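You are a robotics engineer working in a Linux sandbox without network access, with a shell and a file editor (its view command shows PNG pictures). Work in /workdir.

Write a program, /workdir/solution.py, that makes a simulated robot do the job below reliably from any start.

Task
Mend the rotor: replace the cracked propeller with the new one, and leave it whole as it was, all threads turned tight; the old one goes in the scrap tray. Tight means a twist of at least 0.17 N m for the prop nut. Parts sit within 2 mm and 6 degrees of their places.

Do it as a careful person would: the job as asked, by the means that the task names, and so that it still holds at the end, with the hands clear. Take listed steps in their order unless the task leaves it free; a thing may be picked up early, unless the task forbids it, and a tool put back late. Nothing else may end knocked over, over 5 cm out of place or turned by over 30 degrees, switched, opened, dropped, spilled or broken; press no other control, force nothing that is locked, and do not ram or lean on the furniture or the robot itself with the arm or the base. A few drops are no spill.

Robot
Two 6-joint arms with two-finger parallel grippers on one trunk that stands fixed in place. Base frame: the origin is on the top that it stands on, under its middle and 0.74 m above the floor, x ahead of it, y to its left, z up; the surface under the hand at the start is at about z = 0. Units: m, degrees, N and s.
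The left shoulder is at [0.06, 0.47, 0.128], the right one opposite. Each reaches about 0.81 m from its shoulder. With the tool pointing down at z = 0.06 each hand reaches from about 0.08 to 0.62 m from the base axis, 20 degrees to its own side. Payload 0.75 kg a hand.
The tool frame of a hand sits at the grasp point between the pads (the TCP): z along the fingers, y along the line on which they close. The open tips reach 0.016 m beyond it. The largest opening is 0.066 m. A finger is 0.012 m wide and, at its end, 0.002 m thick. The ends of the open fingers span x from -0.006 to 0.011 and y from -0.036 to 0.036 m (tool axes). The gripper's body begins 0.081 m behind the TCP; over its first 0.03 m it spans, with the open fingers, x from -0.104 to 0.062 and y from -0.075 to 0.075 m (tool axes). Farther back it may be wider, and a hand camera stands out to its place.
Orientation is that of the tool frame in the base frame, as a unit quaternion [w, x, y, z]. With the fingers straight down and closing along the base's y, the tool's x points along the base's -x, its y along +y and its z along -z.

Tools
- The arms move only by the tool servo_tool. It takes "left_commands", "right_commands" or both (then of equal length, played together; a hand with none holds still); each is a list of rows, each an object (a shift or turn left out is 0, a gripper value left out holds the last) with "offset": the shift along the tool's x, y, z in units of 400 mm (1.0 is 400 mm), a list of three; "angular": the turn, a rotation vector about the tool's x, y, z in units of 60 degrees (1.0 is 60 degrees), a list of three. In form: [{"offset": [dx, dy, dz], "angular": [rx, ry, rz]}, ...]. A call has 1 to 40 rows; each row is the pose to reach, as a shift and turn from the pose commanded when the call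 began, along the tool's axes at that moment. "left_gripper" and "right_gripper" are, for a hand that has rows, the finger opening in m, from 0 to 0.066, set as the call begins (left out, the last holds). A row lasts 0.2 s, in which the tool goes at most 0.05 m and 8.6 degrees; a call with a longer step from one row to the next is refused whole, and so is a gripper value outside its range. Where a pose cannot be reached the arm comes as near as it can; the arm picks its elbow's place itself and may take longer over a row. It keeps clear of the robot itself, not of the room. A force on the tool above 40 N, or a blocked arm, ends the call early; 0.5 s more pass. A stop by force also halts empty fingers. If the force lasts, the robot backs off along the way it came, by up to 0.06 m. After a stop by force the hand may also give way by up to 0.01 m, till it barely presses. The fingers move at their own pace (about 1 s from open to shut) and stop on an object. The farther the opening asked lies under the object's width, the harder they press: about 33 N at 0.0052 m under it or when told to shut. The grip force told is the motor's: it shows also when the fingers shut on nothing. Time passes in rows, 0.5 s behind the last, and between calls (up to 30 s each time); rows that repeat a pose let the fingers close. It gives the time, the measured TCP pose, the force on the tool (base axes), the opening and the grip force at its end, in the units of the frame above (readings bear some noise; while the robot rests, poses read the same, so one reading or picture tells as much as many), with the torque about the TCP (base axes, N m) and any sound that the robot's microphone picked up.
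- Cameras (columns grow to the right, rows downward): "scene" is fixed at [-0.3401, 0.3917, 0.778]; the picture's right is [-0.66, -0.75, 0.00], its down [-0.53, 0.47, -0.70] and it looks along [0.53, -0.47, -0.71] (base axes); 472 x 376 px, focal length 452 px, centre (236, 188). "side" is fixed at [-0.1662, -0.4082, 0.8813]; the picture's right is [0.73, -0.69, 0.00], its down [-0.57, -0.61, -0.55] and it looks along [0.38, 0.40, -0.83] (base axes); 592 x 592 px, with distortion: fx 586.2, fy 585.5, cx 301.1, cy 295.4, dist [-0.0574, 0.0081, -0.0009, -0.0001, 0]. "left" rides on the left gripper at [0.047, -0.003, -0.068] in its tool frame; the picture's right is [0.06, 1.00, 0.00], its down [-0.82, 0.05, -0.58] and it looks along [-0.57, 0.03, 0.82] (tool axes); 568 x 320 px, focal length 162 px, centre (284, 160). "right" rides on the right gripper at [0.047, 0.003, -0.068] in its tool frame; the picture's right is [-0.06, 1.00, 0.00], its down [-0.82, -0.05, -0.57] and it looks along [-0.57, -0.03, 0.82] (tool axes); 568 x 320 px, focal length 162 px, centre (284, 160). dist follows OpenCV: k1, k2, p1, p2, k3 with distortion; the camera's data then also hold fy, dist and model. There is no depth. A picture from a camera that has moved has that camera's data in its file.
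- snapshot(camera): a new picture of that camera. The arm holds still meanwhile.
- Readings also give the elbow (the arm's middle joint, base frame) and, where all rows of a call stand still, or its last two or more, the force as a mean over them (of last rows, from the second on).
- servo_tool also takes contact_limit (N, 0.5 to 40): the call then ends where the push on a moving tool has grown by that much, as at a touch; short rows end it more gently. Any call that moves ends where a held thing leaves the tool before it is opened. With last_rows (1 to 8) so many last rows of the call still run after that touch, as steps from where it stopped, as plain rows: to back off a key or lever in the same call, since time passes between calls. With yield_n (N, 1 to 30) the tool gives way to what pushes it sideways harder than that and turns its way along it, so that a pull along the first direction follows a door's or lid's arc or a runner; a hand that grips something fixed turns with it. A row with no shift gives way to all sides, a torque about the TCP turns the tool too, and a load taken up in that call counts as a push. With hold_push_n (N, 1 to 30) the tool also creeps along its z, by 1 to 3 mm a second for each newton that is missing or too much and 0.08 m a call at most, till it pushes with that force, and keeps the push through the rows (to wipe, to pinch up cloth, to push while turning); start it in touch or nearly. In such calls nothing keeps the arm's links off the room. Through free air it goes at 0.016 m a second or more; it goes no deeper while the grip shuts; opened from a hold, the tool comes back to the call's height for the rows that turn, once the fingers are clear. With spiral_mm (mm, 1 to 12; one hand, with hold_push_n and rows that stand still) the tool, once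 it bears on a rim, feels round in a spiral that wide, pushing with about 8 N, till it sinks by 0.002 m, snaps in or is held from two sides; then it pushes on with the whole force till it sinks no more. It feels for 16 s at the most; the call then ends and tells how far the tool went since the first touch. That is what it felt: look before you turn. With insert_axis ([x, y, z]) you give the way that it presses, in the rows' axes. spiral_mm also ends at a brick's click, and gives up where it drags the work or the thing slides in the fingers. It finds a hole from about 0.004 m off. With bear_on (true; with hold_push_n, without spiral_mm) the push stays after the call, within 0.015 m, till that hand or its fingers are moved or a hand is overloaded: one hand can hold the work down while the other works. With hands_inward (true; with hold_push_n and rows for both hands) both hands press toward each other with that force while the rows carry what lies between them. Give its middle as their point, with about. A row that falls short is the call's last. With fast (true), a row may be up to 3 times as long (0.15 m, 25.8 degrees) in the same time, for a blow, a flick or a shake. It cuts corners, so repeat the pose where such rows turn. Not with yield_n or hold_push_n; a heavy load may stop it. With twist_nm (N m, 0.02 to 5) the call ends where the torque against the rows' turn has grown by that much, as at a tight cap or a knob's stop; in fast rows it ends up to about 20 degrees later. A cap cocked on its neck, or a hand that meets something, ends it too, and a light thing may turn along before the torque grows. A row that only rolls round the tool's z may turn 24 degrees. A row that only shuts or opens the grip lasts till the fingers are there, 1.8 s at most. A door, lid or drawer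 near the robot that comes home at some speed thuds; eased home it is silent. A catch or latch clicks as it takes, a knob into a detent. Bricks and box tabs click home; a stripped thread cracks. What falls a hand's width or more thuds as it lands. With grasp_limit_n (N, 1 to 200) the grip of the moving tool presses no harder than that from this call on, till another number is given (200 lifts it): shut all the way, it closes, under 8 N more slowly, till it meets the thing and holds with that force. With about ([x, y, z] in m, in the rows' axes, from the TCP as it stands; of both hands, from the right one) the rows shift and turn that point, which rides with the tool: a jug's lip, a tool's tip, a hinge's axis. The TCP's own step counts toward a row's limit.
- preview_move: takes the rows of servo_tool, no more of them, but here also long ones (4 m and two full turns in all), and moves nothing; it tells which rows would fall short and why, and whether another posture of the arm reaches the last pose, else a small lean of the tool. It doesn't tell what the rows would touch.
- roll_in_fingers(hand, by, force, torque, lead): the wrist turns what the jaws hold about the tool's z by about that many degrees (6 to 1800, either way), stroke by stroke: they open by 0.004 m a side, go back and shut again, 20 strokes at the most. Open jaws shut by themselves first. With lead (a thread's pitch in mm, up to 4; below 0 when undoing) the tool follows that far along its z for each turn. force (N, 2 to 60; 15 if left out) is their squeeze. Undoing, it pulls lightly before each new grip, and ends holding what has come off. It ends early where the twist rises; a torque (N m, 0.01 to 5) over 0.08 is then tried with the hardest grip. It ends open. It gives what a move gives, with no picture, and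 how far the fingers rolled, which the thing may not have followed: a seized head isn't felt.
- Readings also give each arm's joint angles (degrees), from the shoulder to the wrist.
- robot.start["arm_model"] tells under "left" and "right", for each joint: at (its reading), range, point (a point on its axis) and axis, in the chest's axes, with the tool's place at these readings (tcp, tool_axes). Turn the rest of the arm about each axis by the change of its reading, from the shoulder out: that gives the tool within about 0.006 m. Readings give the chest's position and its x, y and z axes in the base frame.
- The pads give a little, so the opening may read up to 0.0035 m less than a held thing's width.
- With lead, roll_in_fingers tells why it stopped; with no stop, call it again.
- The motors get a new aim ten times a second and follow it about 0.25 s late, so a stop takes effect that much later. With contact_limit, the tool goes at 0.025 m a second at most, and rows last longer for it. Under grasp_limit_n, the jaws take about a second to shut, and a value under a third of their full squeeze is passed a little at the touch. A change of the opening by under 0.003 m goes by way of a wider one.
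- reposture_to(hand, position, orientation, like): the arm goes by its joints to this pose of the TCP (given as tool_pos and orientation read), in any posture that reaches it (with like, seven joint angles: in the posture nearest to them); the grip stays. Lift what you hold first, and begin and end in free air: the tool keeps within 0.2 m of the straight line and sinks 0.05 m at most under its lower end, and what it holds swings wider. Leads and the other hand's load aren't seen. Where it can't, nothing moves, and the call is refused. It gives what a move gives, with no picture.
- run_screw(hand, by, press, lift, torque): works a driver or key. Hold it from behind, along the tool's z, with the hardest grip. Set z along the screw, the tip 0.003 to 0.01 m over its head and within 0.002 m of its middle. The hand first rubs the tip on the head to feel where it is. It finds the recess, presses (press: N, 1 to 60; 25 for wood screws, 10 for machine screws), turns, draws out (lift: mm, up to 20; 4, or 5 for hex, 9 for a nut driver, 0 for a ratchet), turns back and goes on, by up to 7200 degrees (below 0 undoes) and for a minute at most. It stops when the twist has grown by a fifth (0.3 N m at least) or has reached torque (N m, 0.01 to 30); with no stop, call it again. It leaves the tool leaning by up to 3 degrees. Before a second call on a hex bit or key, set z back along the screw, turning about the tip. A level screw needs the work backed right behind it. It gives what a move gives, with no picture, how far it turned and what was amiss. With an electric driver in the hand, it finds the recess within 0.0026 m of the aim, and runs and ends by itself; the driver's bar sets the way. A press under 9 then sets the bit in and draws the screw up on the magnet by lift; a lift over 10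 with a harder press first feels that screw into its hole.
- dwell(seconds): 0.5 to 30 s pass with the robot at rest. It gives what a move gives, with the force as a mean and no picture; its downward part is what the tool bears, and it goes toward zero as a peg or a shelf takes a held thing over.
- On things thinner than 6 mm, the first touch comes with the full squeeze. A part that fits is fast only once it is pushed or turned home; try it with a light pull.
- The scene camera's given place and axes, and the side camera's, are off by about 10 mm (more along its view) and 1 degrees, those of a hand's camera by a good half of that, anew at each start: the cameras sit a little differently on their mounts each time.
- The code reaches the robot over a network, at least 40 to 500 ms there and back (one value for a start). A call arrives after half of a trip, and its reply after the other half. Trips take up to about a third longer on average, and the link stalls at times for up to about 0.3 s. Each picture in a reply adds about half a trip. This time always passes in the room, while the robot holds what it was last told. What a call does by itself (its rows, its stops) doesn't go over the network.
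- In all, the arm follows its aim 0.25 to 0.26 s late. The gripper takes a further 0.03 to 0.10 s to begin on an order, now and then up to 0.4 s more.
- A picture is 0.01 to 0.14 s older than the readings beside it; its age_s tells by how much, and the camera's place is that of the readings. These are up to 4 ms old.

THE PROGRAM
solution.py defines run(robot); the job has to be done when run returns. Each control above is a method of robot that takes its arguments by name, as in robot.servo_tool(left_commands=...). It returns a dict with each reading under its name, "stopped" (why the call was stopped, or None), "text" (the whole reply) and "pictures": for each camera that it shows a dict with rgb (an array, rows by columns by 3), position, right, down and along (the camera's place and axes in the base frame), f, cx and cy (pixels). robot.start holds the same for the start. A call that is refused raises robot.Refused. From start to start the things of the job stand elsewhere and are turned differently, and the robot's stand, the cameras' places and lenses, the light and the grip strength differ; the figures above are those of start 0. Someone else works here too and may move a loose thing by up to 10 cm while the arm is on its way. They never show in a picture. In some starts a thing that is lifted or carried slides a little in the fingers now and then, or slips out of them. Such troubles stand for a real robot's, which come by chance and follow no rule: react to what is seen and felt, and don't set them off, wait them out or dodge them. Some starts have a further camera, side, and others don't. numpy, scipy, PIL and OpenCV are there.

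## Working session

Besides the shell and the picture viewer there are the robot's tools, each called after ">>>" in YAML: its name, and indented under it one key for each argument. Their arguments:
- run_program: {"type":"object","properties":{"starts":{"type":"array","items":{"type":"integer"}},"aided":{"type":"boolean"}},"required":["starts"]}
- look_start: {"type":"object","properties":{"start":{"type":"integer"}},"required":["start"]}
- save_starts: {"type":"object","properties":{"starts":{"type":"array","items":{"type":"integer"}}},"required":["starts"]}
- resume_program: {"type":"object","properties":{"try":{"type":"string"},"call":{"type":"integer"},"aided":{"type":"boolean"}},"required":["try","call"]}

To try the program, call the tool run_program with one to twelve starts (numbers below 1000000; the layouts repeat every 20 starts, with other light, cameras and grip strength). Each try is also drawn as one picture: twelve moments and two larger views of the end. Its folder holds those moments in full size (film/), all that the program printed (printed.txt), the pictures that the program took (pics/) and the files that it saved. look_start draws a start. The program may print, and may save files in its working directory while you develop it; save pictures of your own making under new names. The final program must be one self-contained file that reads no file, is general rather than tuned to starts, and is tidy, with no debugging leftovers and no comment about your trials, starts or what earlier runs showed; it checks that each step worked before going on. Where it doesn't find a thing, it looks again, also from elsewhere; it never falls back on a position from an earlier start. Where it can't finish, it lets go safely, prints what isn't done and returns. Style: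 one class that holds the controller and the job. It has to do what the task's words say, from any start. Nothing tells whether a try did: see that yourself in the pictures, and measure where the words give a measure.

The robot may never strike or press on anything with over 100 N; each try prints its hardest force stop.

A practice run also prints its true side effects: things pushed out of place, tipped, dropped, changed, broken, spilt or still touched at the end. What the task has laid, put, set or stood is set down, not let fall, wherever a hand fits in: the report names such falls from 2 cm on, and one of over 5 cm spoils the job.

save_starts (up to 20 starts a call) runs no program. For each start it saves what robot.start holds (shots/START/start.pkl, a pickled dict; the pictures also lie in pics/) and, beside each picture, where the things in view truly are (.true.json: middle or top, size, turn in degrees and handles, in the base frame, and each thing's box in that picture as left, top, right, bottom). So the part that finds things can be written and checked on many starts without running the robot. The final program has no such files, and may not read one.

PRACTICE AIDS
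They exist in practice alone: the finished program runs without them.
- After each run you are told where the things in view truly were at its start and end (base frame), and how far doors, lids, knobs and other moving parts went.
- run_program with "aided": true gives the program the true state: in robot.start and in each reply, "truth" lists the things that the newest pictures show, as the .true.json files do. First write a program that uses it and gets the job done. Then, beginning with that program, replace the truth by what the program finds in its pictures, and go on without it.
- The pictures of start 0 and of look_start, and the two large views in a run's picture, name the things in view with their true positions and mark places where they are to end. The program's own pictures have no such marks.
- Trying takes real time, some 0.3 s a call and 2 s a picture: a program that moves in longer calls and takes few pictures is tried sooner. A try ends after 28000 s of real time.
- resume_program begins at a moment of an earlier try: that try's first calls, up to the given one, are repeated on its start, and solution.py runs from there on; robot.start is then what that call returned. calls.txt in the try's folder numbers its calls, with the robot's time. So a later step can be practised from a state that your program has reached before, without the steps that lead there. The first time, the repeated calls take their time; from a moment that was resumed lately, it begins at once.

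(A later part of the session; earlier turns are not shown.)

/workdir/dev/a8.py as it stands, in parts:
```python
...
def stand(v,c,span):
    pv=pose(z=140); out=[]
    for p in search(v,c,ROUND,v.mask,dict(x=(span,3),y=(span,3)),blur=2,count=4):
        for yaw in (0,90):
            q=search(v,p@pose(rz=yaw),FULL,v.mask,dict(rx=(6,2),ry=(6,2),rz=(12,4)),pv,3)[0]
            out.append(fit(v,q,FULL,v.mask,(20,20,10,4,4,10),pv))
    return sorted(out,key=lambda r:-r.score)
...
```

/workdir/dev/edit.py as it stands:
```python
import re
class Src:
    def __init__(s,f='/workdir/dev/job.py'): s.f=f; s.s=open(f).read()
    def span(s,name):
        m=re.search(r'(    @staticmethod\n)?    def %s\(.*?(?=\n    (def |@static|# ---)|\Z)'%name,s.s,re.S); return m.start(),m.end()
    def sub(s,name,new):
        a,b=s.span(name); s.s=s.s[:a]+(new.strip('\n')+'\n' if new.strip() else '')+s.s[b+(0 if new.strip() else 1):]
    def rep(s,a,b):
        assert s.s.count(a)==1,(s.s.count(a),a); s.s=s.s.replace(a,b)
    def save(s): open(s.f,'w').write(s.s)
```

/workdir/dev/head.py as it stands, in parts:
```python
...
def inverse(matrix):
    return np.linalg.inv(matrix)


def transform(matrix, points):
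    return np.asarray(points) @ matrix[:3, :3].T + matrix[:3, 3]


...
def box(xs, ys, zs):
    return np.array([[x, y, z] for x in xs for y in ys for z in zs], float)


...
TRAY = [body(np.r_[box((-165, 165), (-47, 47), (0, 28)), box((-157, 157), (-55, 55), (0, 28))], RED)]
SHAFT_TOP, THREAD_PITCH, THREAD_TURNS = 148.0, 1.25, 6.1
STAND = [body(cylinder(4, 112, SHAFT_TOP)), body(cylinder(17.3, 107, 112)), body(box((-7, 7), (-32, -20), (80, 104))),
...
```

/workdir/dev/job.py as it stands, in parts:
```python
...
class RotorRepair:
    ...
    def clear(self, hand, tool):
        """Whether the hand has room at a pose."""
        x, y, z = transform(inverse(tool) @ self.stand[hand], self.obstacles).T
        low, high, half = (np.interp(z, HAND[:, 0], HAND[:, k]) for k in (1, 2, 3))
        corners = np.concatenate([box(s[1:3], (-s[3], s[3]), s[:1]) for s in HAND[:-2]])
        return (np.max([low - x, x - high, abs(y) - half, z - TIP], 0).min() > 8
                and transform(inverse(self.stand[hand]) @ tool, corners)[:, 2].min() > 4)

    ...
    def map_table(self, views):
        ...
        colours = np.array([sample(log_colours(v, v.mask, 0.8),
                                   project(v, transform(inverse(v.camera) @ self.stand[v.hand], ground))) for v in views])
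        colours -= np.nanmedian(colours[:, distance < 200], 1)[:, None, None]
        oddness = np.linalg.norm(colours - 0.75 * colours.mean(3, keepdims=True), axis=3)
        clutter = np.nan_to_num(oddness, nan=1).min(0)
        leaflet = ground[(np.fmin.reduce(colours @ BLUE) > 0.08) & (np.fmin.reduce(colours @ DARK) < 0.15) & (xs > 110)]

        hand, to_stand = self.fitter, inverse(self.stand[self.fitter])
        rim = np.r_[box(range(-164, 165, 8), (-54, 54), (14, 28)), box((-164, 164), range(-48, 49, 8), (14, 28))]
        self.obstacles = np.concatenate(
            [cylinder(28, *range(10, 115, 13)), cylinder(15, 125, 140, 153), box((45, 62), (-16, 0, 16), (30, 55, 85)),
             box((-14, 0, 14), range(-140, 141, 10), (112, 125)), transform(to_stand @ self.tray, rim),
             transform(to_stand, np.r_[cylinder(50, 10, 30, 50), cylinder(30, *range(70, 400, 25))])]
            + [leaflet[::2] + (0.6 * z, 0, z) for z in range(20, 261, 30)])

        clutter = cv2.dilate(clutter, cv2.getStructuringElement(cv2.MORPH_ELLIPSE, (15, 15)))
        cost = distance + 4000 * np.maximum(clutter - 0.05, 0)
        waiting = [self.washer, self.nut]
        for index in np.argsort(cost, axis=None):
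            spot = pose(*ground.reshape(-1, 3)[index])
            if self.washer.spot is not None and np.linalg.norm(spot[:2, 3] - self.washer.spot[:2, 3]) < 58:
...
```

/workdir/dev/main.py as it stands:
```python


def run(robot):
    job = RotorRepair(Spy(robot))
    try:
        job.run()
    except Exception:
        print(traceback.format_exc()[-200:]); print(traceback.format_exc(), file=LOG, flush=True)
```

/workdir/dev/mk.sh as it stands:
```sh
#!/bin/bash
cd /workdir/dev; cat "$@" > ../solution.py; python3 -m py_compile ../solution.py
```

```bash
cd /workdir; ls runs/019_start2 | head -30; cat runs/019_start2/log.txt | cut -c1-260
```

```text
calls.txt
film
film.png
log.txt
pics
printed.txt
solution.py
text.txt
v001.pkl
v001.png
v002.pkl
v002.png
v003.pkl
v003.png
v004.pkl
v004.png
v005.pkl
v005.png
v006.pkl
v006.png
v007.pkl
v007.png
v008.pkl
v008.png
v009.pkl
v009.png
v010.pkl
v010.png
v011.pkl
v011.png
[3 4s] cal left [ 1.56 -4.12 -6.65  0.1   0.49 -0.15] 0.61
[5 7s] cal left [ 1.86 -4.13 -6.65  0.07  0.32 -0.07] 0.62
[8 12s] cal right [ -1.71  -4.48 -10.58  -0.25  -0.06   0.22] 0.59
[10 15s] cal right [ -1.8   -4.24 -10.63  -0.13  -0.02   0.29] 0.61
[12 18s] discover new propeller v005 [ 127.72 -261.75   -0.22    0.64   -2.65  150.93] 0.64
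[13 21s] rest right [ 1.5  -0.3  -0.7   0.25  0.6   0.8 ]
[15 23s] discover scrap tray v006 [348.67 196.96  -4.85  -0.13   0.11   1.7 ] 0.99
[17 25s] discover stand v007 [298.15 -55.44  10.8   -2.32   1.63   1.28] 0.85
[19 30s] stand left v008 [294.43 -39.8  141.76  -1.59   2.55   0.99] 0.97 [0.83 0.95 0.   0.   0.   0.   0.97 1.   0.99 0.   0.   0.86 0.   1.   0.   1.  ]
[21 32s] stand left v009 [299.59 -37.24 143.72  -0.15  -0.2    1.22] 0.97 [1.   0.94 0.   0.   0.   0.   0.7  1.   0.98 0.   0.   0.91 0.   1.   0.   1.  ]
[22 36s] rest left [ 1.6  -0.4  -1.4  -0.93 -0.04 -0.08]
[24 40s] stand right v010 [300.1  -33.02 137.95   0.86  -0.96  -0.88] 0.87 [0.51 0.82 0.   0.   0.   0.   0.   0.99 0.69 0.   0.   0.77 0.   1.   0.   1.  ]
[26 42s] stand right v011 [297.52 -35.13 138.88  -0.09   0.01  -0.87] 0.84 [0.7  0.89 0.   0.   0.   0.   0.11 0.94 0.59 0.   0.   0.86 0.   1.   0.   0.99]
[28 46s] stand right v012 [297.27 -34.51 136.06  -0.09   0.19  -0.75] 0.90 [0.91 0.95 0.   0.   0.   0.   0.14 0.94 0.83 0.   0.   0.77 0.   1.   0.   1.  ]
[28 46s] survey right [2.86 0.64 0.  ] [0.32 0.97 0.  ]
[28 46s] spot [-120.    0.] 0.04345291 1166
[28 46s] spot [-120.   60.] 0.049489964 1166
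[28 46s] ===== remove_nut prop nut
[31 51s] stand right v013 [297.75 -34.57 139.36   0.21  -0.26  -0.9 ] 0.84 [0.88 0.91 0.   0.   0.   0.   0.6  0.89 0.48 0.   0.   0.94 0.   1.   0.   1.  ]
[31 51s] inspect prop nut v013 [  0.04  -0.06 133.38  -0.02  -0.01   0.2 ] 0.93 [0.93] true(300,-40,144 y-90 t0)
[34 57s]   settle right 1.9/11.4/0.3 0.8/-0.8/0.6
[35 58s]   seized prop nut [ 0.19  0.68  3.53 -1.41  0.72 -0.12] F [ 0. -1. -7.] Tz 0.02 w 27.3 j6 160.3
[36 63s]   turned [  0.27  -0.68 135.9   -1.3    0.51 131.42] F [ -1.  -1. -10.] Tz -0.01 w 27.1 j6 -158.9 true(300,-40,145 y-127 t0)
[38 68s]   settle right 0.5/2.0/0.6
[39 70s]   seized prop nut [ 0.09  0.18  6.84 -1.25  0.71  0.13] F [-1. -1. -2.] Tz -0.02 w 27.9 j6 160.0
[40 74s]   turned [  0.54  -0.12 135.79  -1.43   0.29 131.49] F [ 6. 12.  5.] Tz -0.03 w 27.9 j6 -159.1 true(300,-40,146 y-166 t0)
[44 82s]   settle right 0.5/3.7/0.8 0.9/3.8/0.5 0.3/1.4/0.5
[45 83s]   seized prop nut [ 0.19  0.08  5.42 -0.94  0.52 -0.44] F [3. 8. 4.] Tz 0.02 w 27.6 j6 160.6
[46 88s]   turned [  0.51   0.23 136.2   -0.99   0.09 131.84] F [ 1.  4. -1.] Tz -0.04 w 27.1 j6 -158.9 true(300,-40,147 y150 t0)
[48 93s]   settle right 0.5/0.0/0.6
[49 94s]   seized prop nut [-0.21 -0.32  4.61 -0.78  0.51  0.13] F [ 2.  5. -0.] Tz -0.03 w 27.6 j6 160.0
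[50 99s]   turned [  0.61   0.09 137.62  -0.92   0.28 131.63] F [ 1.  2. -3.] Tz -0.04 w 27.2 j6 -159.2 true(300,-40,148 y112 t0)
[53 105s]   settle right 1.4/0.1/0.8 0.2/0.1/0.2
[54 107s]   seized prop nut [-0.01 -0.02  4.6  -0.63  0.34 -0.44] F [0. 2. 0.] Tz -0.01 w 28.0 j6 160.6
[55 111s]   turned [  0.14  -0.24 139.22  -0.77   0.3  131.48] F [1. 4. 1.] Tz -0.02 w 28.0 j6 -158.6 true(300,-40,149 y73 t0)
[57 117s]   settle right 0.5/0.3/0.6
[58 118s]   seized prop nut [-0.11 -0.12  5.69 -0.63  0.34  0.04] F [0. 2. 1.] Tz 0.04 w 27.2 j6 160.1
[59 122s]   turned [  0.32  -0.13 139.84  -0.66   0.2  131.46] F [2. 5. 0.] Tz -0.07 w 27.1 j6 -159.1 true(300,-40,150 y29 t0)
[61 128s]   settle right 0.4/1.3/0.5
[62 130s]   seized prop nut [-0.01 -0.02  5.98 -0.55  0.25  0.2 ] F [-2. -2.  0.] Tz -0.04 w 27.5 j6 160.0
[63 134s]   turned [  0.3   -0.32 141.15  -0.53   0.26 131.56] F [-0. -2. -1.] Tz -0.04 w 27.4 j6 -159.2 true(300,-40,152 y-10 t1)
[65 140s]   settle right 0.3/1.4/0.8
[66 141s]   seized prop nut [-0.01  0.18  5.67 -0.39  0.24  0.13] F [4. 8. 5.] Tz 0.03 w 27.9 j6 160.0
[67 145s]   turned [  0.33  -0.43 142.66  -0.47   0.25 131.27] F [ 2.  3. -1.] Tz -0.02 w 27.9 j6 -159.0 true(300,-40,153 y-49 t0)
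[70 148s]   settle right 0.0/-23.3/0.1 0.9/-18.8/0.7 0.8/-10.4/0.7 0.5/-1.4/0.4
[70 148s] lifted prop nut [ -0.06  -0.04 164.56  -0.36  -0.06 131.63] F [-4. -7. -4.] Tz 0.03 w 27.9 j6 -159.4 true(299,-40,175 y-49 t0)
[70 148s]   approach prop nut 0.47 [178.53  27.02  21.04   0.42  -0.19   0.    89.23]
[72 153s] grip prop nut v014 [ 0.02  1.28 -1.68 -1.09  0.11 -0.  ] 0.89 [1.   0.84] depth 11.6 true(184,20,178 y180 t1)
[74 156s] grip prop nut v015 [ 0.24 -0.1  -0.   -0.33 -0.71  0.01] 0.98 [1.   0.96] depth 11.6 true(184,24,62 y180 t1)
[74 156s]   approach prop nut 0.60 [178.48  25.27  22.69   1.85   0.39  -0.    89.21]
[76 159s]   settle right 3.6/25.8/1.7 0.7/8.7/1.0 1.5/2.8/0.4
[77 164s] pressed prop nut [177.99  29.43  -3.19   0.74   0.    -1.02] F [-2.  0.  5.] Tz -0.01 w 27.9 j6 -12.9
[83 171s]   settle right 2.1/-45.0/1.2 4.5/-42.6/1.0 2.2/-38.0/0.9 1.7/-34.7/1.1 0.8/-31.0/1.1 1.4/-20.1/0.2
[83 171s] ===== remove_washer prop washer
[87 176s] stand right v016 [297.65 -34.9  138.17  -0.08  -0.09  -0.81] 0.82 [0.   0.82 0.   0.   0.69 0.88 0.51 0.   0.   0.93 0.   1.   0.   0.99]
[87 176s] inspect prop washer v016 [ -0.02   0.04 124.69   0.03   0.03  -0.02] 0.80 [0.8] true(300,-40,130 y-90 t0)
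[89 179s]   settle right 0.7/13.9/1.1 0.9/-2.0/0.9
[90 182s]   light prop washer [-0.26 -0.35  1.94 -1.95  0.97  0.16] F [2. 3. 1.] Tz 0.02 w 30.6 j6 0.2
[92 186s]   seized prop washer [-0.46 -0.35  0.94 -0.3   0.21  0.15] F [ 5.  8. 11.] Tz -0.03 w 29.9 j6 0.2
[97 192s]   settle right 0.0/-41.3/0.9 0.9/-37.0/0.5 0.8/-29.1/0.2 0.9/-22.5/0.2 0.8/-13.0/0.4 0.3/-5.9/0.2
[97 192s] lifted prop washer [  0.02   0.03 160.11  -0.33   0.16 -28.  ] F [ -6. -11.  -5.] Tz -0.02 w 29.9 j6 0.1 true(300,-40,165 y-90 t0)
[98 192s] grip prop washer v017 [ 0.05  0.43 -0.46  1.31 -0.02  0.07] 0.89 [0.79 0.94] depth 7.6 true(300,-40,165 y-90 t0)
[98 192s]   approach prop washer 0.46 [177.63 -30.75  15.51  -1.67   0.09   0.    89.27]
[100 193s] grip prop washer v018 [-0.01  0.04 -0.03  0.03  0.01  0.1 ] 0.88 [0.83 0.9 ] depth 7.6 true(299,-41,171 y-90 t1)
[102 197s] grip prop washer v019 [-0.01  0.15 -0.21  0.27 -0.11  0.14] 0.96 [0.86 1.  ] depth 7.4 true(182,-39,159 y-63 t3)
[104 200s] grip prop washer v020 [ 0.03  0.01  0.04  0.39 -0.03  0.16] 0.92 [0.8  0.98] depth 7.4 true(183,-38,55 y-63 t1)
[104 200s]   approach prop washer 0.52 [177.67 -30.74  15.69  -2.36   0.24   0.    88.87]
[106 202s]   settle right 1.8/25.6/0.1 0.3/14.4/0.1 0.4/4.2/0.1
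[107 207s] pressed prop washer [177.47 -32.36  -2.97   1.29  -0.33  -0.64] F [1. 2. 4.] Tz -0.01 w 29.9 j6 -13.0
[113 215s]   settle right 0.7/-45.0/1.2 5.3/-40.6/0.8 3.2/-35.3/1.0 1.3/-32.2/0.8 1.4/-25.2/0.7 1.3/-15.0/0.4
[113 215s] ===== scrap_propeller cracked propeller
[115 221s] rest right [ 0.8   2.4  -3.2  -0.19  1.13  0.03]
[118 226s] stand left v021 [300.01 -38.54 143.43   0.11  -0.11   1.74] 0.96 [0.   0.   0.   0.86 0.99 0.97 0.   0.   0.9  0.   1.   0.   1.  ]
[118 226s] inspect cracked propeller v021 [  0.1   -0.04 111.83  -0.17  -0.49  -0.04] 0.95 [1.   1.   0.   0.   0.83 0.99 0.96] true(300,-40,119 y-90 t0)
[122 232s]   settle left 0.8/25.3/0.5 0.4/15.1/0.3 1.0/4.4/0.2 0.4/0.2/0.4
[123 234s]   light cracked propeller [-0.5   1.35  1.12  1.29  1.07  0.03] F [ 2. -4.  0.] Tz -0.01 w 34.1 j6 -27.1
[125 238s]   seized cracked propeller [-0.5   0.45 -1.98 -0.09  0.65  0.12] F [ 5. -8. 11.] Tz -0.15 w 33.8 j6 -27.4
[131 245s]   settle left 2.6/1.9/0.8 2.1/4.3/0.7 2.7/3.4/0.7 1.2/0.3/0.4 0.4/0.0/0.1
[132 248s]   light cracked propeller [-0.9   0.55  4.72  0.17  0.2  -0.32] F [-0.  1. -0.] Tz -0.04 w 32.4 j6 -27.5
[134 252s]   seized cracked propeller [-0.9  -0.85  2.72 -0.81  0.02 -0.41] F [ 2. -5. 13.] Tz -0.06 w 31.6 j6 -27.6
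[142 261s]   settle left 0.0/-54.2/0.5 0.7/-53.8/0.2 0.9/-46.4/0.3 0.9/-39.6/0.6 0.9/-31.5/0.7 0.2/-27.5/0.5 0.5/-23.9/0.5 0.9/-16.3/0.3 0.6/-7.8/0.2
[142 261s] lifted cracked propeller [ -0.29  -0.09 158.22  -0.13   0.39 179.88] F [-4.  8. -4.] Tz 0.01 w 31.6 j6 -26.5 true(300,-41,165 y-90 t1)
[143 261s] grip cracked propeller v022 [-0.11  0.56  1.2   0.51  0.   -0.04] 0.87 [1.   1.   1.   0.   0.   0.74 0.   0.85] depth 11.5 true(300,-41,166 y-90 t1)
[145 266s] grip cracked propeller v023 [ 0.07  0.01 -1.97  1.14 -0.4   0.23] 0.89 [1.   1.   1.   0.   0.   0.91 0.   0.83] depth 9.6 true(351,197,174 y-90 t2)
[147 268s] grip cracked propeller v024 [ 0.01 -0.    0.01  0.01 -0.02 -0.01] 0.90 [1.   1.   1.   0.   0.   0.89 0.   0.86] depth 9.6 true(348,199,182 y-90 t1)
[149 269s] grip cracked propeller v025 [-0.01  0.03 -0.03 -0.    0.03  0.02] 0.86 [1.   1.   1.   0.   0.   0.95 0.   0.75] depth 9.6 true(350,198,175 y-90 t1)
[150 269s] tray v026 [353.11 210.79   1.84   0.42   0.13   2.13] 0.94
[150 269s] MISHAP the left hand has no room for the cracked propeller [348.8  196.2  191.3  118.99 123.16 -13.36] true(350,198,175 y-90 t1)
[151 272s] ===== scrap_propeller cracked propeller
[153 274s] grip cracked propeller v027 [ 0.01  0.   -0.   -0.02  0.04  0.01] 0.88 [1.   1.   1.   0.   0.   0.94 0.   0.79] depth 9.6 true(354,213,203 y-89 t2)
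[155 276s] grip cracked propeller v028 [ 0.    0.   -0.01  0.   -0.03 -0.01] 0.93 [1.   1.   1.   0.   0.   0.91 0.   0.9 ] depth 9.6 true(356,213,188 y-90 t1)
[157 278s] grip cracked propeller v029 [ 0.   -0.03  0.03  0.01 -0.03 -0.01] 0.91 [1.   1.   1.   0.   0.   0.92 0.   0.86] depth 9.6 true(355,212,176 y-90 t1)
[158 278s] tray v030 [357.14 211.14   1.5    2.42   2.52   0.39] 0.78
[158 278s] MISHAP the left hand has no room for the cracked propeller [354.1  209.8  192.6  119.88 123.59 -11.54] true(355,212,176 y-90 t1)
[159 281s] ===== scrap_propeller cracked propeller
[161 282s] grip cracked propeller v031 [-0.01  0.05 -0.04  0.03  0.02 -0.02] 0.91 [1.   1.   1.   0.   0.   0.92 0.   0.86] depth 9.5 true(357,213,212 y-90 t1)
[163 284s] grip cracked propeller v032 [ 0.01 -0.02  0.02 -0.03  0.    0.01] 0.89 [1.   1.   1.   0.   0.   0.91 0.   0.83] depth 9.6 true(359,213,195 y-91 t0)
[165 285s] grip cracked propeller v033 [ 0.   -0.    0.    0.01 -0.03  0.01] 0.91 [1.   1.   1.   0.   0.   0.91 0.   0.86] depth 9.6 true(358,212,183 y-91 t1)
[166 285s] tray v034 [355.04 210.6    1.4    0.57   1.4    1.31] 0.90
[166 285s] MISHAP the left hand has no room for the cracked propeller [357.2  210.4  198.6  121.27 121.33 -11.53] true(358,212,183 y-91 t1)
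[167 288s] ===== scrap_propeller cracked propeller
[169 290s] grip cracked propeller v035 [-0.   -0.02  0.03  0.01  0.05 -0.  ] 0.88 [1.   1.   1.   0.   0.   0.89 0.   0.82] depth 9.6 true(357,213,216 y-91 t1)
[171 292s] grip cracked propeller v036 [-0.01  0.04 -0.05 -0.   -0.04  0.  ] 0.92 [1.   1.   1.   0.   0.   0.93 0.   0.88] depth 9.5 true(357,214,192 y-90 t1)
[173 293s] grip cracked propeller v037 [ 0.01 -0.02  0.02 -0.   -0.01 -0.01] 0.93 [1.   1.   1.   0.   0.   0.92 0.   0.9 ] depth 9.6 true(356,213,179 y-90 t0)
[174 293s] tray v038 [356.06 210.56   1.19   1.74   1.99   0.89] 0.86
[174 293s] MISHAP the left hand has no room for the cracked propeller [355.6  211.5  195.1  120.33 122.83 -11.89] true(356,213,179 y-90 t0)
Traceback (most recent call last):
  File "solution.py", line 1038, in run
    job.run()
    ~~~~~~~^^
  File "solution.py", line 991, in run
    raise RuntimeError('gave up')
RuntimeError: gave up
```

```bash
cd /workdir; grep -v "turned\|settle " runs/019_start17/log.txt | cut -c1-220
```

```text
[3 4s] cal left [ 6.71  0.67  4.31 -0.09  0.42  0.56] 0.57
[5 6s] cal left [ 6.79  0.7   4.17 -0.12  0.4   0.51] 0.57
[8 10s] cal right [-2.96 -1.7  -8.89  0.27 -0.38 -0.07] 0.55
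[10 13s] cal right [-5.02 -3.69  2.34  0.28 -0.13 -0.36] 0.49
[12 14s] cal right [-2.98 -1.61 -8.85  0.3  -0.38 -0.05] 0.54
[14 16s] discover new propeller v006 [ 252.29 -262.14    4.43   10.96    0.91  148.77] 0.82
[15 19s] rest right [ 0.3   1.1  -0.1  -0.28  0.38  0.39]
[17 20s] discover scrap tray v007 [163.57 155.92  -8.44   4.4   -0.7    2.11] 0.99
[19 22s] discover stand v008 [115.37 -95.86  -5.1   -0.36  -0.22   2.27] 0.86
[21 26s] stand left v009 [101.6  -89.74 136.39   0.21  -0.18   2.02] 0.93 [0.73 0.91 0.   0.   0.   0.   0.65 0.96 0.96 0.   0.   0.92 0.   1.   0.   1.  ]
[23 28s] stand left v010 [100.72 -90.55 138.52  -0.18  -0.19   1.95] 0.92 [0.95 0.91 0.   0.   0.   0.   0.79 0.77 0.98 0.   0.   0.92 0.   1.   0.   0.96]
[24 33s] rest left [ 0.9  -2.9  -3.3   0.4   1.06 -0.03]
[26 36s] stand right v011 [102.13 -83.78 139.29   1.24  -1.07  -2.88] 0.85 [0.38 0.89 0.   0.   0.   0.   0.12 0.92 0.66 0.   0.   0.82 0.   0.88 0.   1.  ]
[28 38s] stand right v012 [ 98.59 -86.03 140.46   0.     0.06  -2.68] 0.84 [0.63 0.95 0.   0.   0.   0.   0.44 0.87 0.61 0.   0.   0.89 0.   1.   0.   1.  ]
[30 40s] stand right v013 [ 99.61 -87.36 139.35  -0.47  -0.32  -2.84] 0.82 [0.64 0.88 0.   0.   0.   0.   0.69 0.71 0.8  0.   0.   0.69 0.   1.   0.   0.99]
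[30 40s] survey right [-0.37 -0.01  0.  ] [1.2  0.91 0.  ]
[30 40s] spot [120. -66.] 0.01170859 306
[30 40s] spot [-120.  -66.] 0.047941018 306
[30 40s] ===== remove_nut prop nut
[33 44s] stand right v014 [ 98.35 -85.92 140.5    0.42   0.36  -2.55] 0.81 [0.9  0.79 0.   0.   0.   0.   0.66 0.84 0.48 0.   0.   0.92 0.   1.   0.   0.99]
[33 44s] inspect prop nut v014 [  0.17   0.12 132.81   0.15  -0.07   0.08] 0.93 [0.93] true(100,-90,144 y-90 t0)
[41 54s]   seized prop nut [ 0.01 -0.29  3.1   0.3  -0.1   0.12] F [1. 2. 7.] Tz 0.01 w 27.3 j6 160.5
[49 68s]   seized prop nut [ 0.11 -0.69  3.9   0.05 -0.05  0.03] F [-1. -9.  0.] Tz -0.01 w 27.8 j6 160.5
[57 82s]   seized prop nut [-0.59  0.81  4.97  0.46 -0.09 -0.04] F [1. 4. 5.] Tz 0.02 w 27.4 j6 160.7
[61 92s]   seized prop nut [-0.19  0.01  3.96  0.16 -0.29  0.04] F [ 1. -0.  1.] Tz 0.00 w 27.6 j6 160.7
[66 103s]   seized prop nut [ 0.21 -0.69  3.95 -0.05  0.01 -0.2 ] F [ 0. -3.  0.] Tz -0.02 w 27.9 j6 160.6
[70 113s]   seized prop nut [-0.29  0.11  3.64  0.04 -0.06 -0.04] F [-0. -1. -0.] Tz -0.03 w 27.1 j6 160.7
[74 124s]   seized prop nut [-0.09  0.31  3.03  0.07 -0.22  0.13] F [ 1. -2.  0.] Tz 0.00 w 27.5 j6 160.6
[79 135s]   seized prop nut [-0.29 -0.39  2.72 -0.14  0.08 -0.29] F [0. 2. 2.] Tz -0.01 w 27.8 j6 160.7
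[82 140s] lifted prop nut [ -0.26  -0.75 157.38  -0.25   1.38 156.18] F [ 0. -7. -3.] Tz -0.02 w 27.8 j6 -158.5 true(99,-91,168 y-57 t1)
[82 140s]   approach prop nut 0.58 [ -24.23 -146.5    19.22    0.11   -0.12    0.     87.16]
[84 141s] grip prop nut v015 [-0.02  0.72 -0.17 -0.08 -0.2   0.15] 0.94 [1.   0.91] depth 16.1 true(100,-90,172 y-57 t1)
[86 146s] grip prop nut v016 [-0.12  0.16 -0.14  0.01  0.43  0.1 ] 0.96 [1.   0.93] depth 16.0 true(-21,-151,166 y147 t2)
[88 149s] grip prop nut v017 [-0.04 -0.12  0.14 -0.05  0.13  0.16] 0.95 [1.   0.93] depth 16.1 true(-19,-152,57 y147 t1)
[88 149s]   approach prop nut 0.78 [ -24.2  -147.3    19.38    0.21   -0.48    0.     86.76]
[91 156s] pressed prop nut [ -23.94 -146.15    3.13    1.06    0.38   -2.63] F [0. 1. 4.] Tz 0.01 w 27.8 j6 19.7
[96 160s] ===== remove_washer prop washer
[100 164s] stand right v018 [ 98.51 -86.23 140.18   0.07  -0.01  -2.65] 0.79 [0.   0.79 0.   0.   0.55 0.81 0.55 0.   0.   0.87 0.   1.   0.   0.99]
[100 164s] inspect prop washer v018 [ -0.04   0.1  124.57   0.05   0.02  -0.11] 0.78 [0.78] true(100,-90,130 y-90 t0)
[104 170s]   light prop washer [ 0.3  -0.21  5.15  1.01 -0.06  0.05] F [0. 2. 6.] Tz -0.01 w 30.6 j6 0.5
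[106 174s]   seized prop washer [ 0.    0.89  1.05  1.57 -0.17  0.04] F [0. 0. 7.] Tz -0.04 w 29.9 j6 0.5
[114 180s] lifted prop washer [ -0.73   0.27 162.17  -1.38   0.05  -3.07] F [ 1. -1. -5.] Tz -0.03 w 29.9 j6 0.6 true(99,-89,167 y-90 t1)
[115 180s] grip prop washer v019 [-0.06  1.02 -0.48  1.69 -0.16 -0.1 ] 0.83 [0.76 0.86] depth 7.6 true(99,-89,168 y-90 t1)
[115 180s]   approach prop washer 0.79 [ 215.57 -154.37   17.62   -0.1     0.15    0.     87.49]
[117 183s] grip prop washer v020 [ 0.02  0.    0.01 -0.15  0.23 -0.15] 0.95 [0.83 1.  ] depth 7.6 true(217,-159,161 y-87 t3)
[119 186s] grip prop washer v021 [-0.02 -0.02  0.04 -0.2  -0.53 -0.16] 0.92 [0.76 1.  ] depth 7.6 true(216,-164,51 y-87 t2)
[119 186s]   approach prop washer 0.96 [ 215.64 -154.46   17.59    0.26    0.44   -0.     87.79]
[122 192s] pressed prop washer [ 214.95 -157.71    0.14    0.95   -0.58   -2.97] F [2. 2. 5.] Tz 0.01 w 29.9 j6 -23.0
[127 197s] ===== scrap_propeller cracked propeller
[129 202s] rest right [ 3.5   4.1  -8.3  -0.28  1.72  0.65]
[132 207s] stand left v022 [100.13 -90.44 137.81   0.2   -0.09   1.75] 0.87 [0.   0.   0.   0.8  0.74 0.9  0.   0.   0.87 0.   1.   0.   0.99]
[132 207s] inspect cracked propeller v022 [  0.02  -0.25 112.08  -0.28  -0.07   0.06] 0.84 [1.   1.   0.   0.   0.87 0.76 0.88] true(100,-90,119 y-90 t0)
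[136 213s]   light cracked propeller [ 0.56  0.64  5.48  1.05  0.33 -0.17] F [  1. -11.   0.] Tz 0.01 w 32.4 j6 -2.7
[138 217s]   seized cracked propeller [ 0.06  0.64  1.58 -1.06  0.14 -0.15] F [  1. -10.   9.] Tz 0.04 w 32.2 j6 -2.7
[146 224s] lifted cracked propeller [   1.32   -0.54  162.38   -0.02    0.51 -179.78] F [-2. 12. -5.] Tz 0.04 w 32.1 j6 -2.7 true(101,-91,169 y-90 t0)
[147 224s] grip cracked propeller v023 [ 0.04  0.17  0.3   0.77 -0.17 -0.29] 0.77 [1.   1.   1.   0.   0.   0.76 0.   0.65] depth 11.5 true(101,-91,169 y-90 t0)
[149 226s] grip cracked propeller v024 [ 0.02  0.05 -0.08 -0.05 -0.08 -0.04] 0.84 [1.   1.   1.   0.   0.   0.99 0.   0.68] depth 11.4 true(174,-33,158 y-90 t1)
[151 230s] grip cracked propeller v025 [ 0.07  0.02 -0.01 -0.02 -0.27  0.08] 0.87 [1.   1.   1.   0.   0.   1.   0.   0.74] depth 11.4 true(164,155,183 y-90 t0)
[153 231s] grip cracked propeller v026 [-0.   -0.06  0.06 -0.08 -0.05  0.03] 0.87 [1.   1.   1.   0.   0.   1.   0.   0.73] depth 11.5 true(163,159,193 y-90 t1)
[155 232s] grip cracked propeller v027 [ 0.02  0.04 -0.04  0.07  0.   -0.01] 0.89 [1.   1.   1.   0.   0.   0.97 0.   0.79] depth 11.4 true(164,157,188 y-90 t0)
[156 232s] tray v028 [155.17 160.1   -2.46   0.24   0.36   1.71] 0.95
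[156 232s]   approach cracked propeller 2.45 [155.48 160.12  19.3    0.78 -12.35   0.     1.75]
[158 234s] grip cracked propeller v029 [ 0.01 -0.02  0.02 -0.03 -0.08 -0.01] 0.89 [1.   1.   1.   0.   0.   1.   0.   0.78] depth 11.5 true(155,164,194 y-90 t1)
[160 238s] grip cracked propeller v030 [-0.07  0.01 -0.12 -0.08  0.39  0.03] 0.84 [1.   1.   1.   0.   0.   0.51 0.   0.88] depth 11.3 true(155,165,185 y0 t1)
[162 239s] grip cracked propeller v031 [ 0.    0.   -0.02 -0.07 -0.08  0.02] 0.85 [1.   1.   1.   0.   0.   0.53 0.   0.89] depth 11.3 true(155,162,176 y0 t1)
[164 241s] grip cracked propeller v032 [-0.08 -0.3   0.32 -0.07  0.26  0.07] 0.46 [1.   1.   1.   0.   0.   0.   0.   0.37] depth 11.7 true(155,160,58 y0 t1)
[164 241s]   approach cracked propeller 2.29 [155.71 160.14  19.09   0.28 -12.6    0.     1.69]
[167 248s] pressed cracked propeller [154.46 159.46   7.35  -0.26  -1.29 -88.32] F [ 1. -2.  3.] Tz 0.05 w 32.1 j6 95.6
[172 253s] ===== fit_part new propeller
[174 257s] rest left [-0.4  -2.   -6.1   0.1   0.59 -0.18]
[177 261s] stand right v033 [ 98.59 -86.75 140.44   0.11   0.    -2.63] 0.98 [0.   0.   0.   0.95 0.   1.   0.   0.99]
[180 265s] spot new propeller v034 [ 241.16 -262.23    4.27   16.19    2.12  148.5 ] 0.96 true(243,-265,11 y62 t15)
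[180 265s]   approach new propeller 6.13 [ 246.   -260.11   19.67    1.67   11.99   -0.     59.22]
[182 267s] part new propeller v035 [ 240.5  -263.53    4.62   -0.85   15.39  -30.61] 0.91 [1.   1.   1.   0.   0.   0.77 0.93 0.91] true(243,-265,11 y62 t15)
[182 267s]   approach new propeller 7.82 [ 246.11 -261.84   19.8     3.23   14.88   -0.     59.2 ]
[184 269s] part new propeller v036 [ 240.64 -263.25    4.5    -0.71   15.69  -30.42] 0.92 [1.   1.   1.   0.   0.   0.86 0.95 0.9 ] true(243,-265,11 y62 t15)
[193 279s]   seized new propeller [ 0.09 -0.5   1.33  0.7  -0.7  -0.1 ] F [-0. -0.  2.] Tz 0.00 w 31.7 j6 -29.1
[198 282s] grip new propeller v037 [-0.05  0.1  -0.38 -0.15  0.03  0.01] 0.84 [0.89 1.   1.   0.   0.   0.47 0.88 0.88] depth 11.3 true(247,-267,26 y62 t16)
[200 285s] grip new propeller v038 [ 0.04  0.2  -0.25  0.01 -0.08 -0.01] 0.67 [0.89 1.   1.   0.   0.   0.29 0.53 0.75] depth 11.1 true(250,-265,164 y63 t16)
[202 287s] grip new propeller v039 [-0.05 -0.15  0.25  0.13  0.21 -0.02] 0.69 [0.89 1.   1.   0.   0.   0.43 0.69 0.67] depth 11.3 true(197,-242,184 y63 t15)
[204 290s] grip new propeller v040 [ 0.07  0.13 -0.2   0.09 -0.34  0.02] 0.69 [0.85 1.   1.   0.   0.   0.56 0.75 0.61] depth 11.1 true(201,-243,184 y90 t1)
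[206 294s] grip new propeller v041 [-0.06 -0.46  0.64 -0.18  0.31  0.05] 0.73 [0.85 1.   1.   0.   0.   0.54 0.95 0.6 ] depth 11.8 true(101,-93,170 y90 t1)
[210 298s]   over [ -0.09   0.64 154.16   0.62   0.04   0.04] true(100,-90,160 y90 t1)
[212 302s]   pushed [ -0.1    0.11 112.26   0.54   0.11  -0.13] F [0. 1. 8.] Tz 0.03 w 31.7 j6 -2.3 true(100,-90,119 y90 t1) v042
[219 309s] stand right v043 [ 99.15 -86.55 140.37  -0.03  -0.02  -2.84] 0.86 [0.   0.   0.   0.8  0.96 0.63 0.   0.   0.84 0.   1.   0.   0.99]
[219 309s] inspect new propeller v043 [  0.04  -0.01 112.12   0.01  -0.02  -0.04] 0.83 [1.   1.   0.   0.   0.82 0.96 0.63] true(100,-90,119 y90 t0)
[219 309s] ===== fit_part prop washer
[221 310s] stand right v044 [ 98.99 -86.42 140.09  -0.05   0.08  -2.79] 0.87 [0.   0.   0.   0.83 0.96 0.63 0.   0.   0.95 0.   1.   0.   0.99]
[224 313s] spot prop washer v045 [ 216.28 -158.24   -6.19   -0.11    0.08   -0.74] 1.00 true(217,-162,5 y-87 t0)
[224 313s]   approach prop washer 2.34 [ 219.18 -159.02    9.81   -0.     -0.      0.    -15.  ]
[227 318s] part prop washer v046 [ 216.58 -159.99   -1.57    0.     -0.   -104.99] 1.00 [1. 1.] true(217,-162,5 y-87 t0)
[227 318s]   approach prop washer 2.33 [ 219.48 -160.77   14.43   -0.     -0.      0.    -14.99]
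[229 319s] part prop washer v047 [ 216.35 -159.35   -1.12    0.01   -0.07 -104.99] 0.99 [0.96 1.  ] true(217,-162,5 y-87 t0)
[236 328s]   seized prop washer [-0.84  0.41  2.11  1.09 -0.53 -0.08] F [-1. -1.  4.] Tz 0.00 w 29.9 j6 79.1
[240 331s] grip prop washer v048 [ 0.04 -0.58 -0.08  2.24 -0.9  -0.06] 0.92 [0.78 0.98] depth 6.8 true(214,-163,20 y-87 t2)
[242 334s] grip prop washer v049 [ 0.01  0.04 -0.03 -0.17 -0.03  0.08] 0.88 [0.65 0.98] depth 6.8 true(217,-159,160 y-86 t2)
[244 337s] grip prop washer v050 [-0.03 -0.13  0.15 -0.53 -0.64 -0.11] 0.87 [0.85 0.88] depth 6.9 true(100,-93,170 y12 t2)
[248 341s]   over [ -0.18  -0.69 153.27  -0.43   0.01  -3.06] true(100,-91,159 y13 t2)
[250 346s]   pushed [ -0.49   0.65 123.93   0.37   0.19  -3.25] F [-2. -2.  3.] Tz -0.01 w 29.9 j6 -1.7 true(100,-90,130 y13 t1) v051
[256 351s] stand right v052 [ 99.01 -86.18 139.91   0.01  -0.15  -2.81] 0.86 [0.   0.82 0.   0.   0.23 0.93 0.68 0.   0.   0.95 0.   1.   0.   0.99]
[256 351s] inspect prop washer v052 [  0.06   0.08 124.66   0.02  -0.05  -0.14] 0.82 [0.82] true(100,-90,130 y13 t0)
[256 351s] ===== fit_nut prop nut
[258 352s] stand right v053 [ 98.93 -86.11 139.92  -0.04   0.06  -2.79] 0.87 [0.   0.83 0.   0.   0.53 0.95 0.67 0.   0.   0.91 0.   1.   0.   0.99]
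[261 355s] spot prop nut v054 [ -21.21 -143.21    0.09    1.14    0.67    5.56] 0.95 true(-19,-147,10 y144 t0)
[261 355s]   approach prop nut 0.42 [ -21.21 -143.21   16.09    0.     -0.      0.     90.  ]
[263 357s] part prop nut v055 [ -21.98 -141.51   -5.69   -0.12   -0.01    0.  ] 0.96 [1.   0.95] true(-19,-147,10 y144 t0)
[263 357s]   approach prop nut 1.89 [ -21.98 -141.48   10.31   -0.12   -0.01    0.    165.  ]
[267 363s] part prop nut v056 [ -24.85 -142.53   -4.9    -0.09    0.06   75.  ] 0.81 [1.   0.76] true(-19,-147,10 y144 t0)
[274 372s]   seized prop nut [-0.85 -4.2   5.7   0.61  0.19 -0.07] F [-0. -5. 11.] Tz 0.06 w 27.5 j6 -58.9
[279 375s] grip prop nut v057 [-0.23 -2.27  3.83 -0.43  0.48 -0.05] 0.98 [1.   0.97] depth 17.1 true(-20,-152,28 y146 t1)
[281 378s] grip prop nut v058 [ 0.03 -0.03  0.48  0.95 -0.05 -0.08] 0.99 [1.   0.98] depth 17.6 true(-22,-148,162 y146 t1)
[283 381s] grip prop nut v059 [ 0.2  -0.56  0.3  -1.2  -0.66 -0.03] 0.96 [1.   0.95] depth 17.9 true(98,-94,172 y-134 t1)
[287 385s]   over [ -0.16   0.1  153.57   0.33  -1.63 156.85] true(100,-90,164 y-134 t1)
[289 390s]   pushed [ -0.49   0.04 141.57   0.56  -1.85 156.84] F [-1. -2. -1.] Tz -0.03 w 27.1 j6 -159.8 true(100,-90,151 y-134 t0) v060
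[294 395s]   seized prop nut [-0.26  0.29  3.66  0.37 -0.16  0.22] F [ 0. -5.  0.] Tz -0.01 w 27.0 j6 -159.4
[300 414s]   seized prop nut [-0.56 -0.71  4.37 -0.32  0.08  0.22] F [-0. -7. -0.] Tz -0.02 w 27.5 j6 -159.7
[308 433s]   seized prop nut [-0.06  0.09  5.88 -0.42  0.02  0.07] F [-1. -1.  6.] Tz 0.04 w 27.7 j6 -159.5
[316 450s]   seized prop nut [-0.56 -0.21  4.59 -0.6   0.31  0.06] F [1. 4. 6.] Tz 0.02 w 27.1 j6 -159.6
[324 467s]   seized prop nut [-0.36 -0.21  3.7  -0.54  0.22  0.22] F [-0. -4.  0.] Tz 0.02 w 28.0 j6 -159.6
[329 482s]   seized prop nut [-0.16  0.79  4.41 -0.48  0.12  0.32] F [1. 0. 2.] Tz 0.03 w 27.8 j6 -159.8
[334 497s]   seized prop nut [-0.26  0.59  4.32 -0.69  0.26  0.48] F [0. 2. 1.] Tz -0.01 w 26.9 j6 -159.9
   [335] TEXT stopped in row 26 (right hand): the torque grew by the amount asked; the commanded pose is now the measured one
[343 512s] stand right v061 [ 98.79 -86.5  140.37  -0.09   0.07  -2.8 ] 0.88 [0.84 0.9  0.   0.   0.   0.   0.55 0.94 0.63 0.   0.   0.94 0.   1.   0.   1.  ]
[343 512s] inspect prop nut v061 [  0.06   0.11 133.32   0.12   0.     0.24] 0.88 [0.88] true(100,-90,144 y-119 t0)
[350 520s]   seized prop nut [ 0.17 -0.16  5.53  0.34  0.04 -0.22] F [1. 6. 4.] Tz -0.02 w 27.8 j6 -59.3
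[361 529s]   twists [0.22 0.23 0.19 0.22 0.19 0.25 0.26 0.3  0.31 0.32 0.33] true(100,-90,144 y-134 t0)
[369 536s] stand right v062 [ 99.02 -86.45 140.13  -0.07   0.04  -2.81] 0.87 [0.82 0.93 0.   0.   0.   0.   0.59 0.96 0.62 0.   0.   0.85 0.   1.   0.   0.99]
[369 536s] inspect prop nut v062 [  0.02   0.13 133.22   0.14   0.07   0.27] 0.89 [0.89] true(100,-90,144 y-134 t0)
[371 541s] rest right [ 2.7  -1.3  -4.5   0.82  0.73  1.15]
```

```bash
cd /workdir/dev; python3 - <<'EOF'
from edit import Src
S=Src()
S.rep("""        x, y, z = transform(inverse(tool) @ self.stand[hand], self.obstacles).T
""","""        points = np.r_[transform(self.stand[hand], self.obstacles), transform(self.tray, TRAY_RIM)]
        x, y, z = transform(inverse(tool), points).T
""")
S.rep("""        rim = np.r_[box(range(-164, 165, 8), (-54, 54), (14, 28)), box((-164, 164), range(-48, 49, 8), (14, 28))]
""","")
S.rep("""box((-14, 0, 14), range(-140, 141, 10), (112, 125)), transform(to_stand @ self.tray, rim),
""","""box((-14, 0, 14), range(-140, 141, 10), (112, 125)),
""")
S.save()
H=Src('/workdir/dev/head.py')
H.rep("SHAFT_TOP, THREAD_PITCH","TRAY_RIM = np.r_[box(range(-164, 165, 8), (-54, 54), (14, 28)), box((-164, 164), range(-48, 49, 8), (14, 28))]\nSHAFT_TOP, THREAD_PITCH")
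H.save()
EOF
./mk.sh head.py job.py dbg.py main.py
```

```text
(no output)
```

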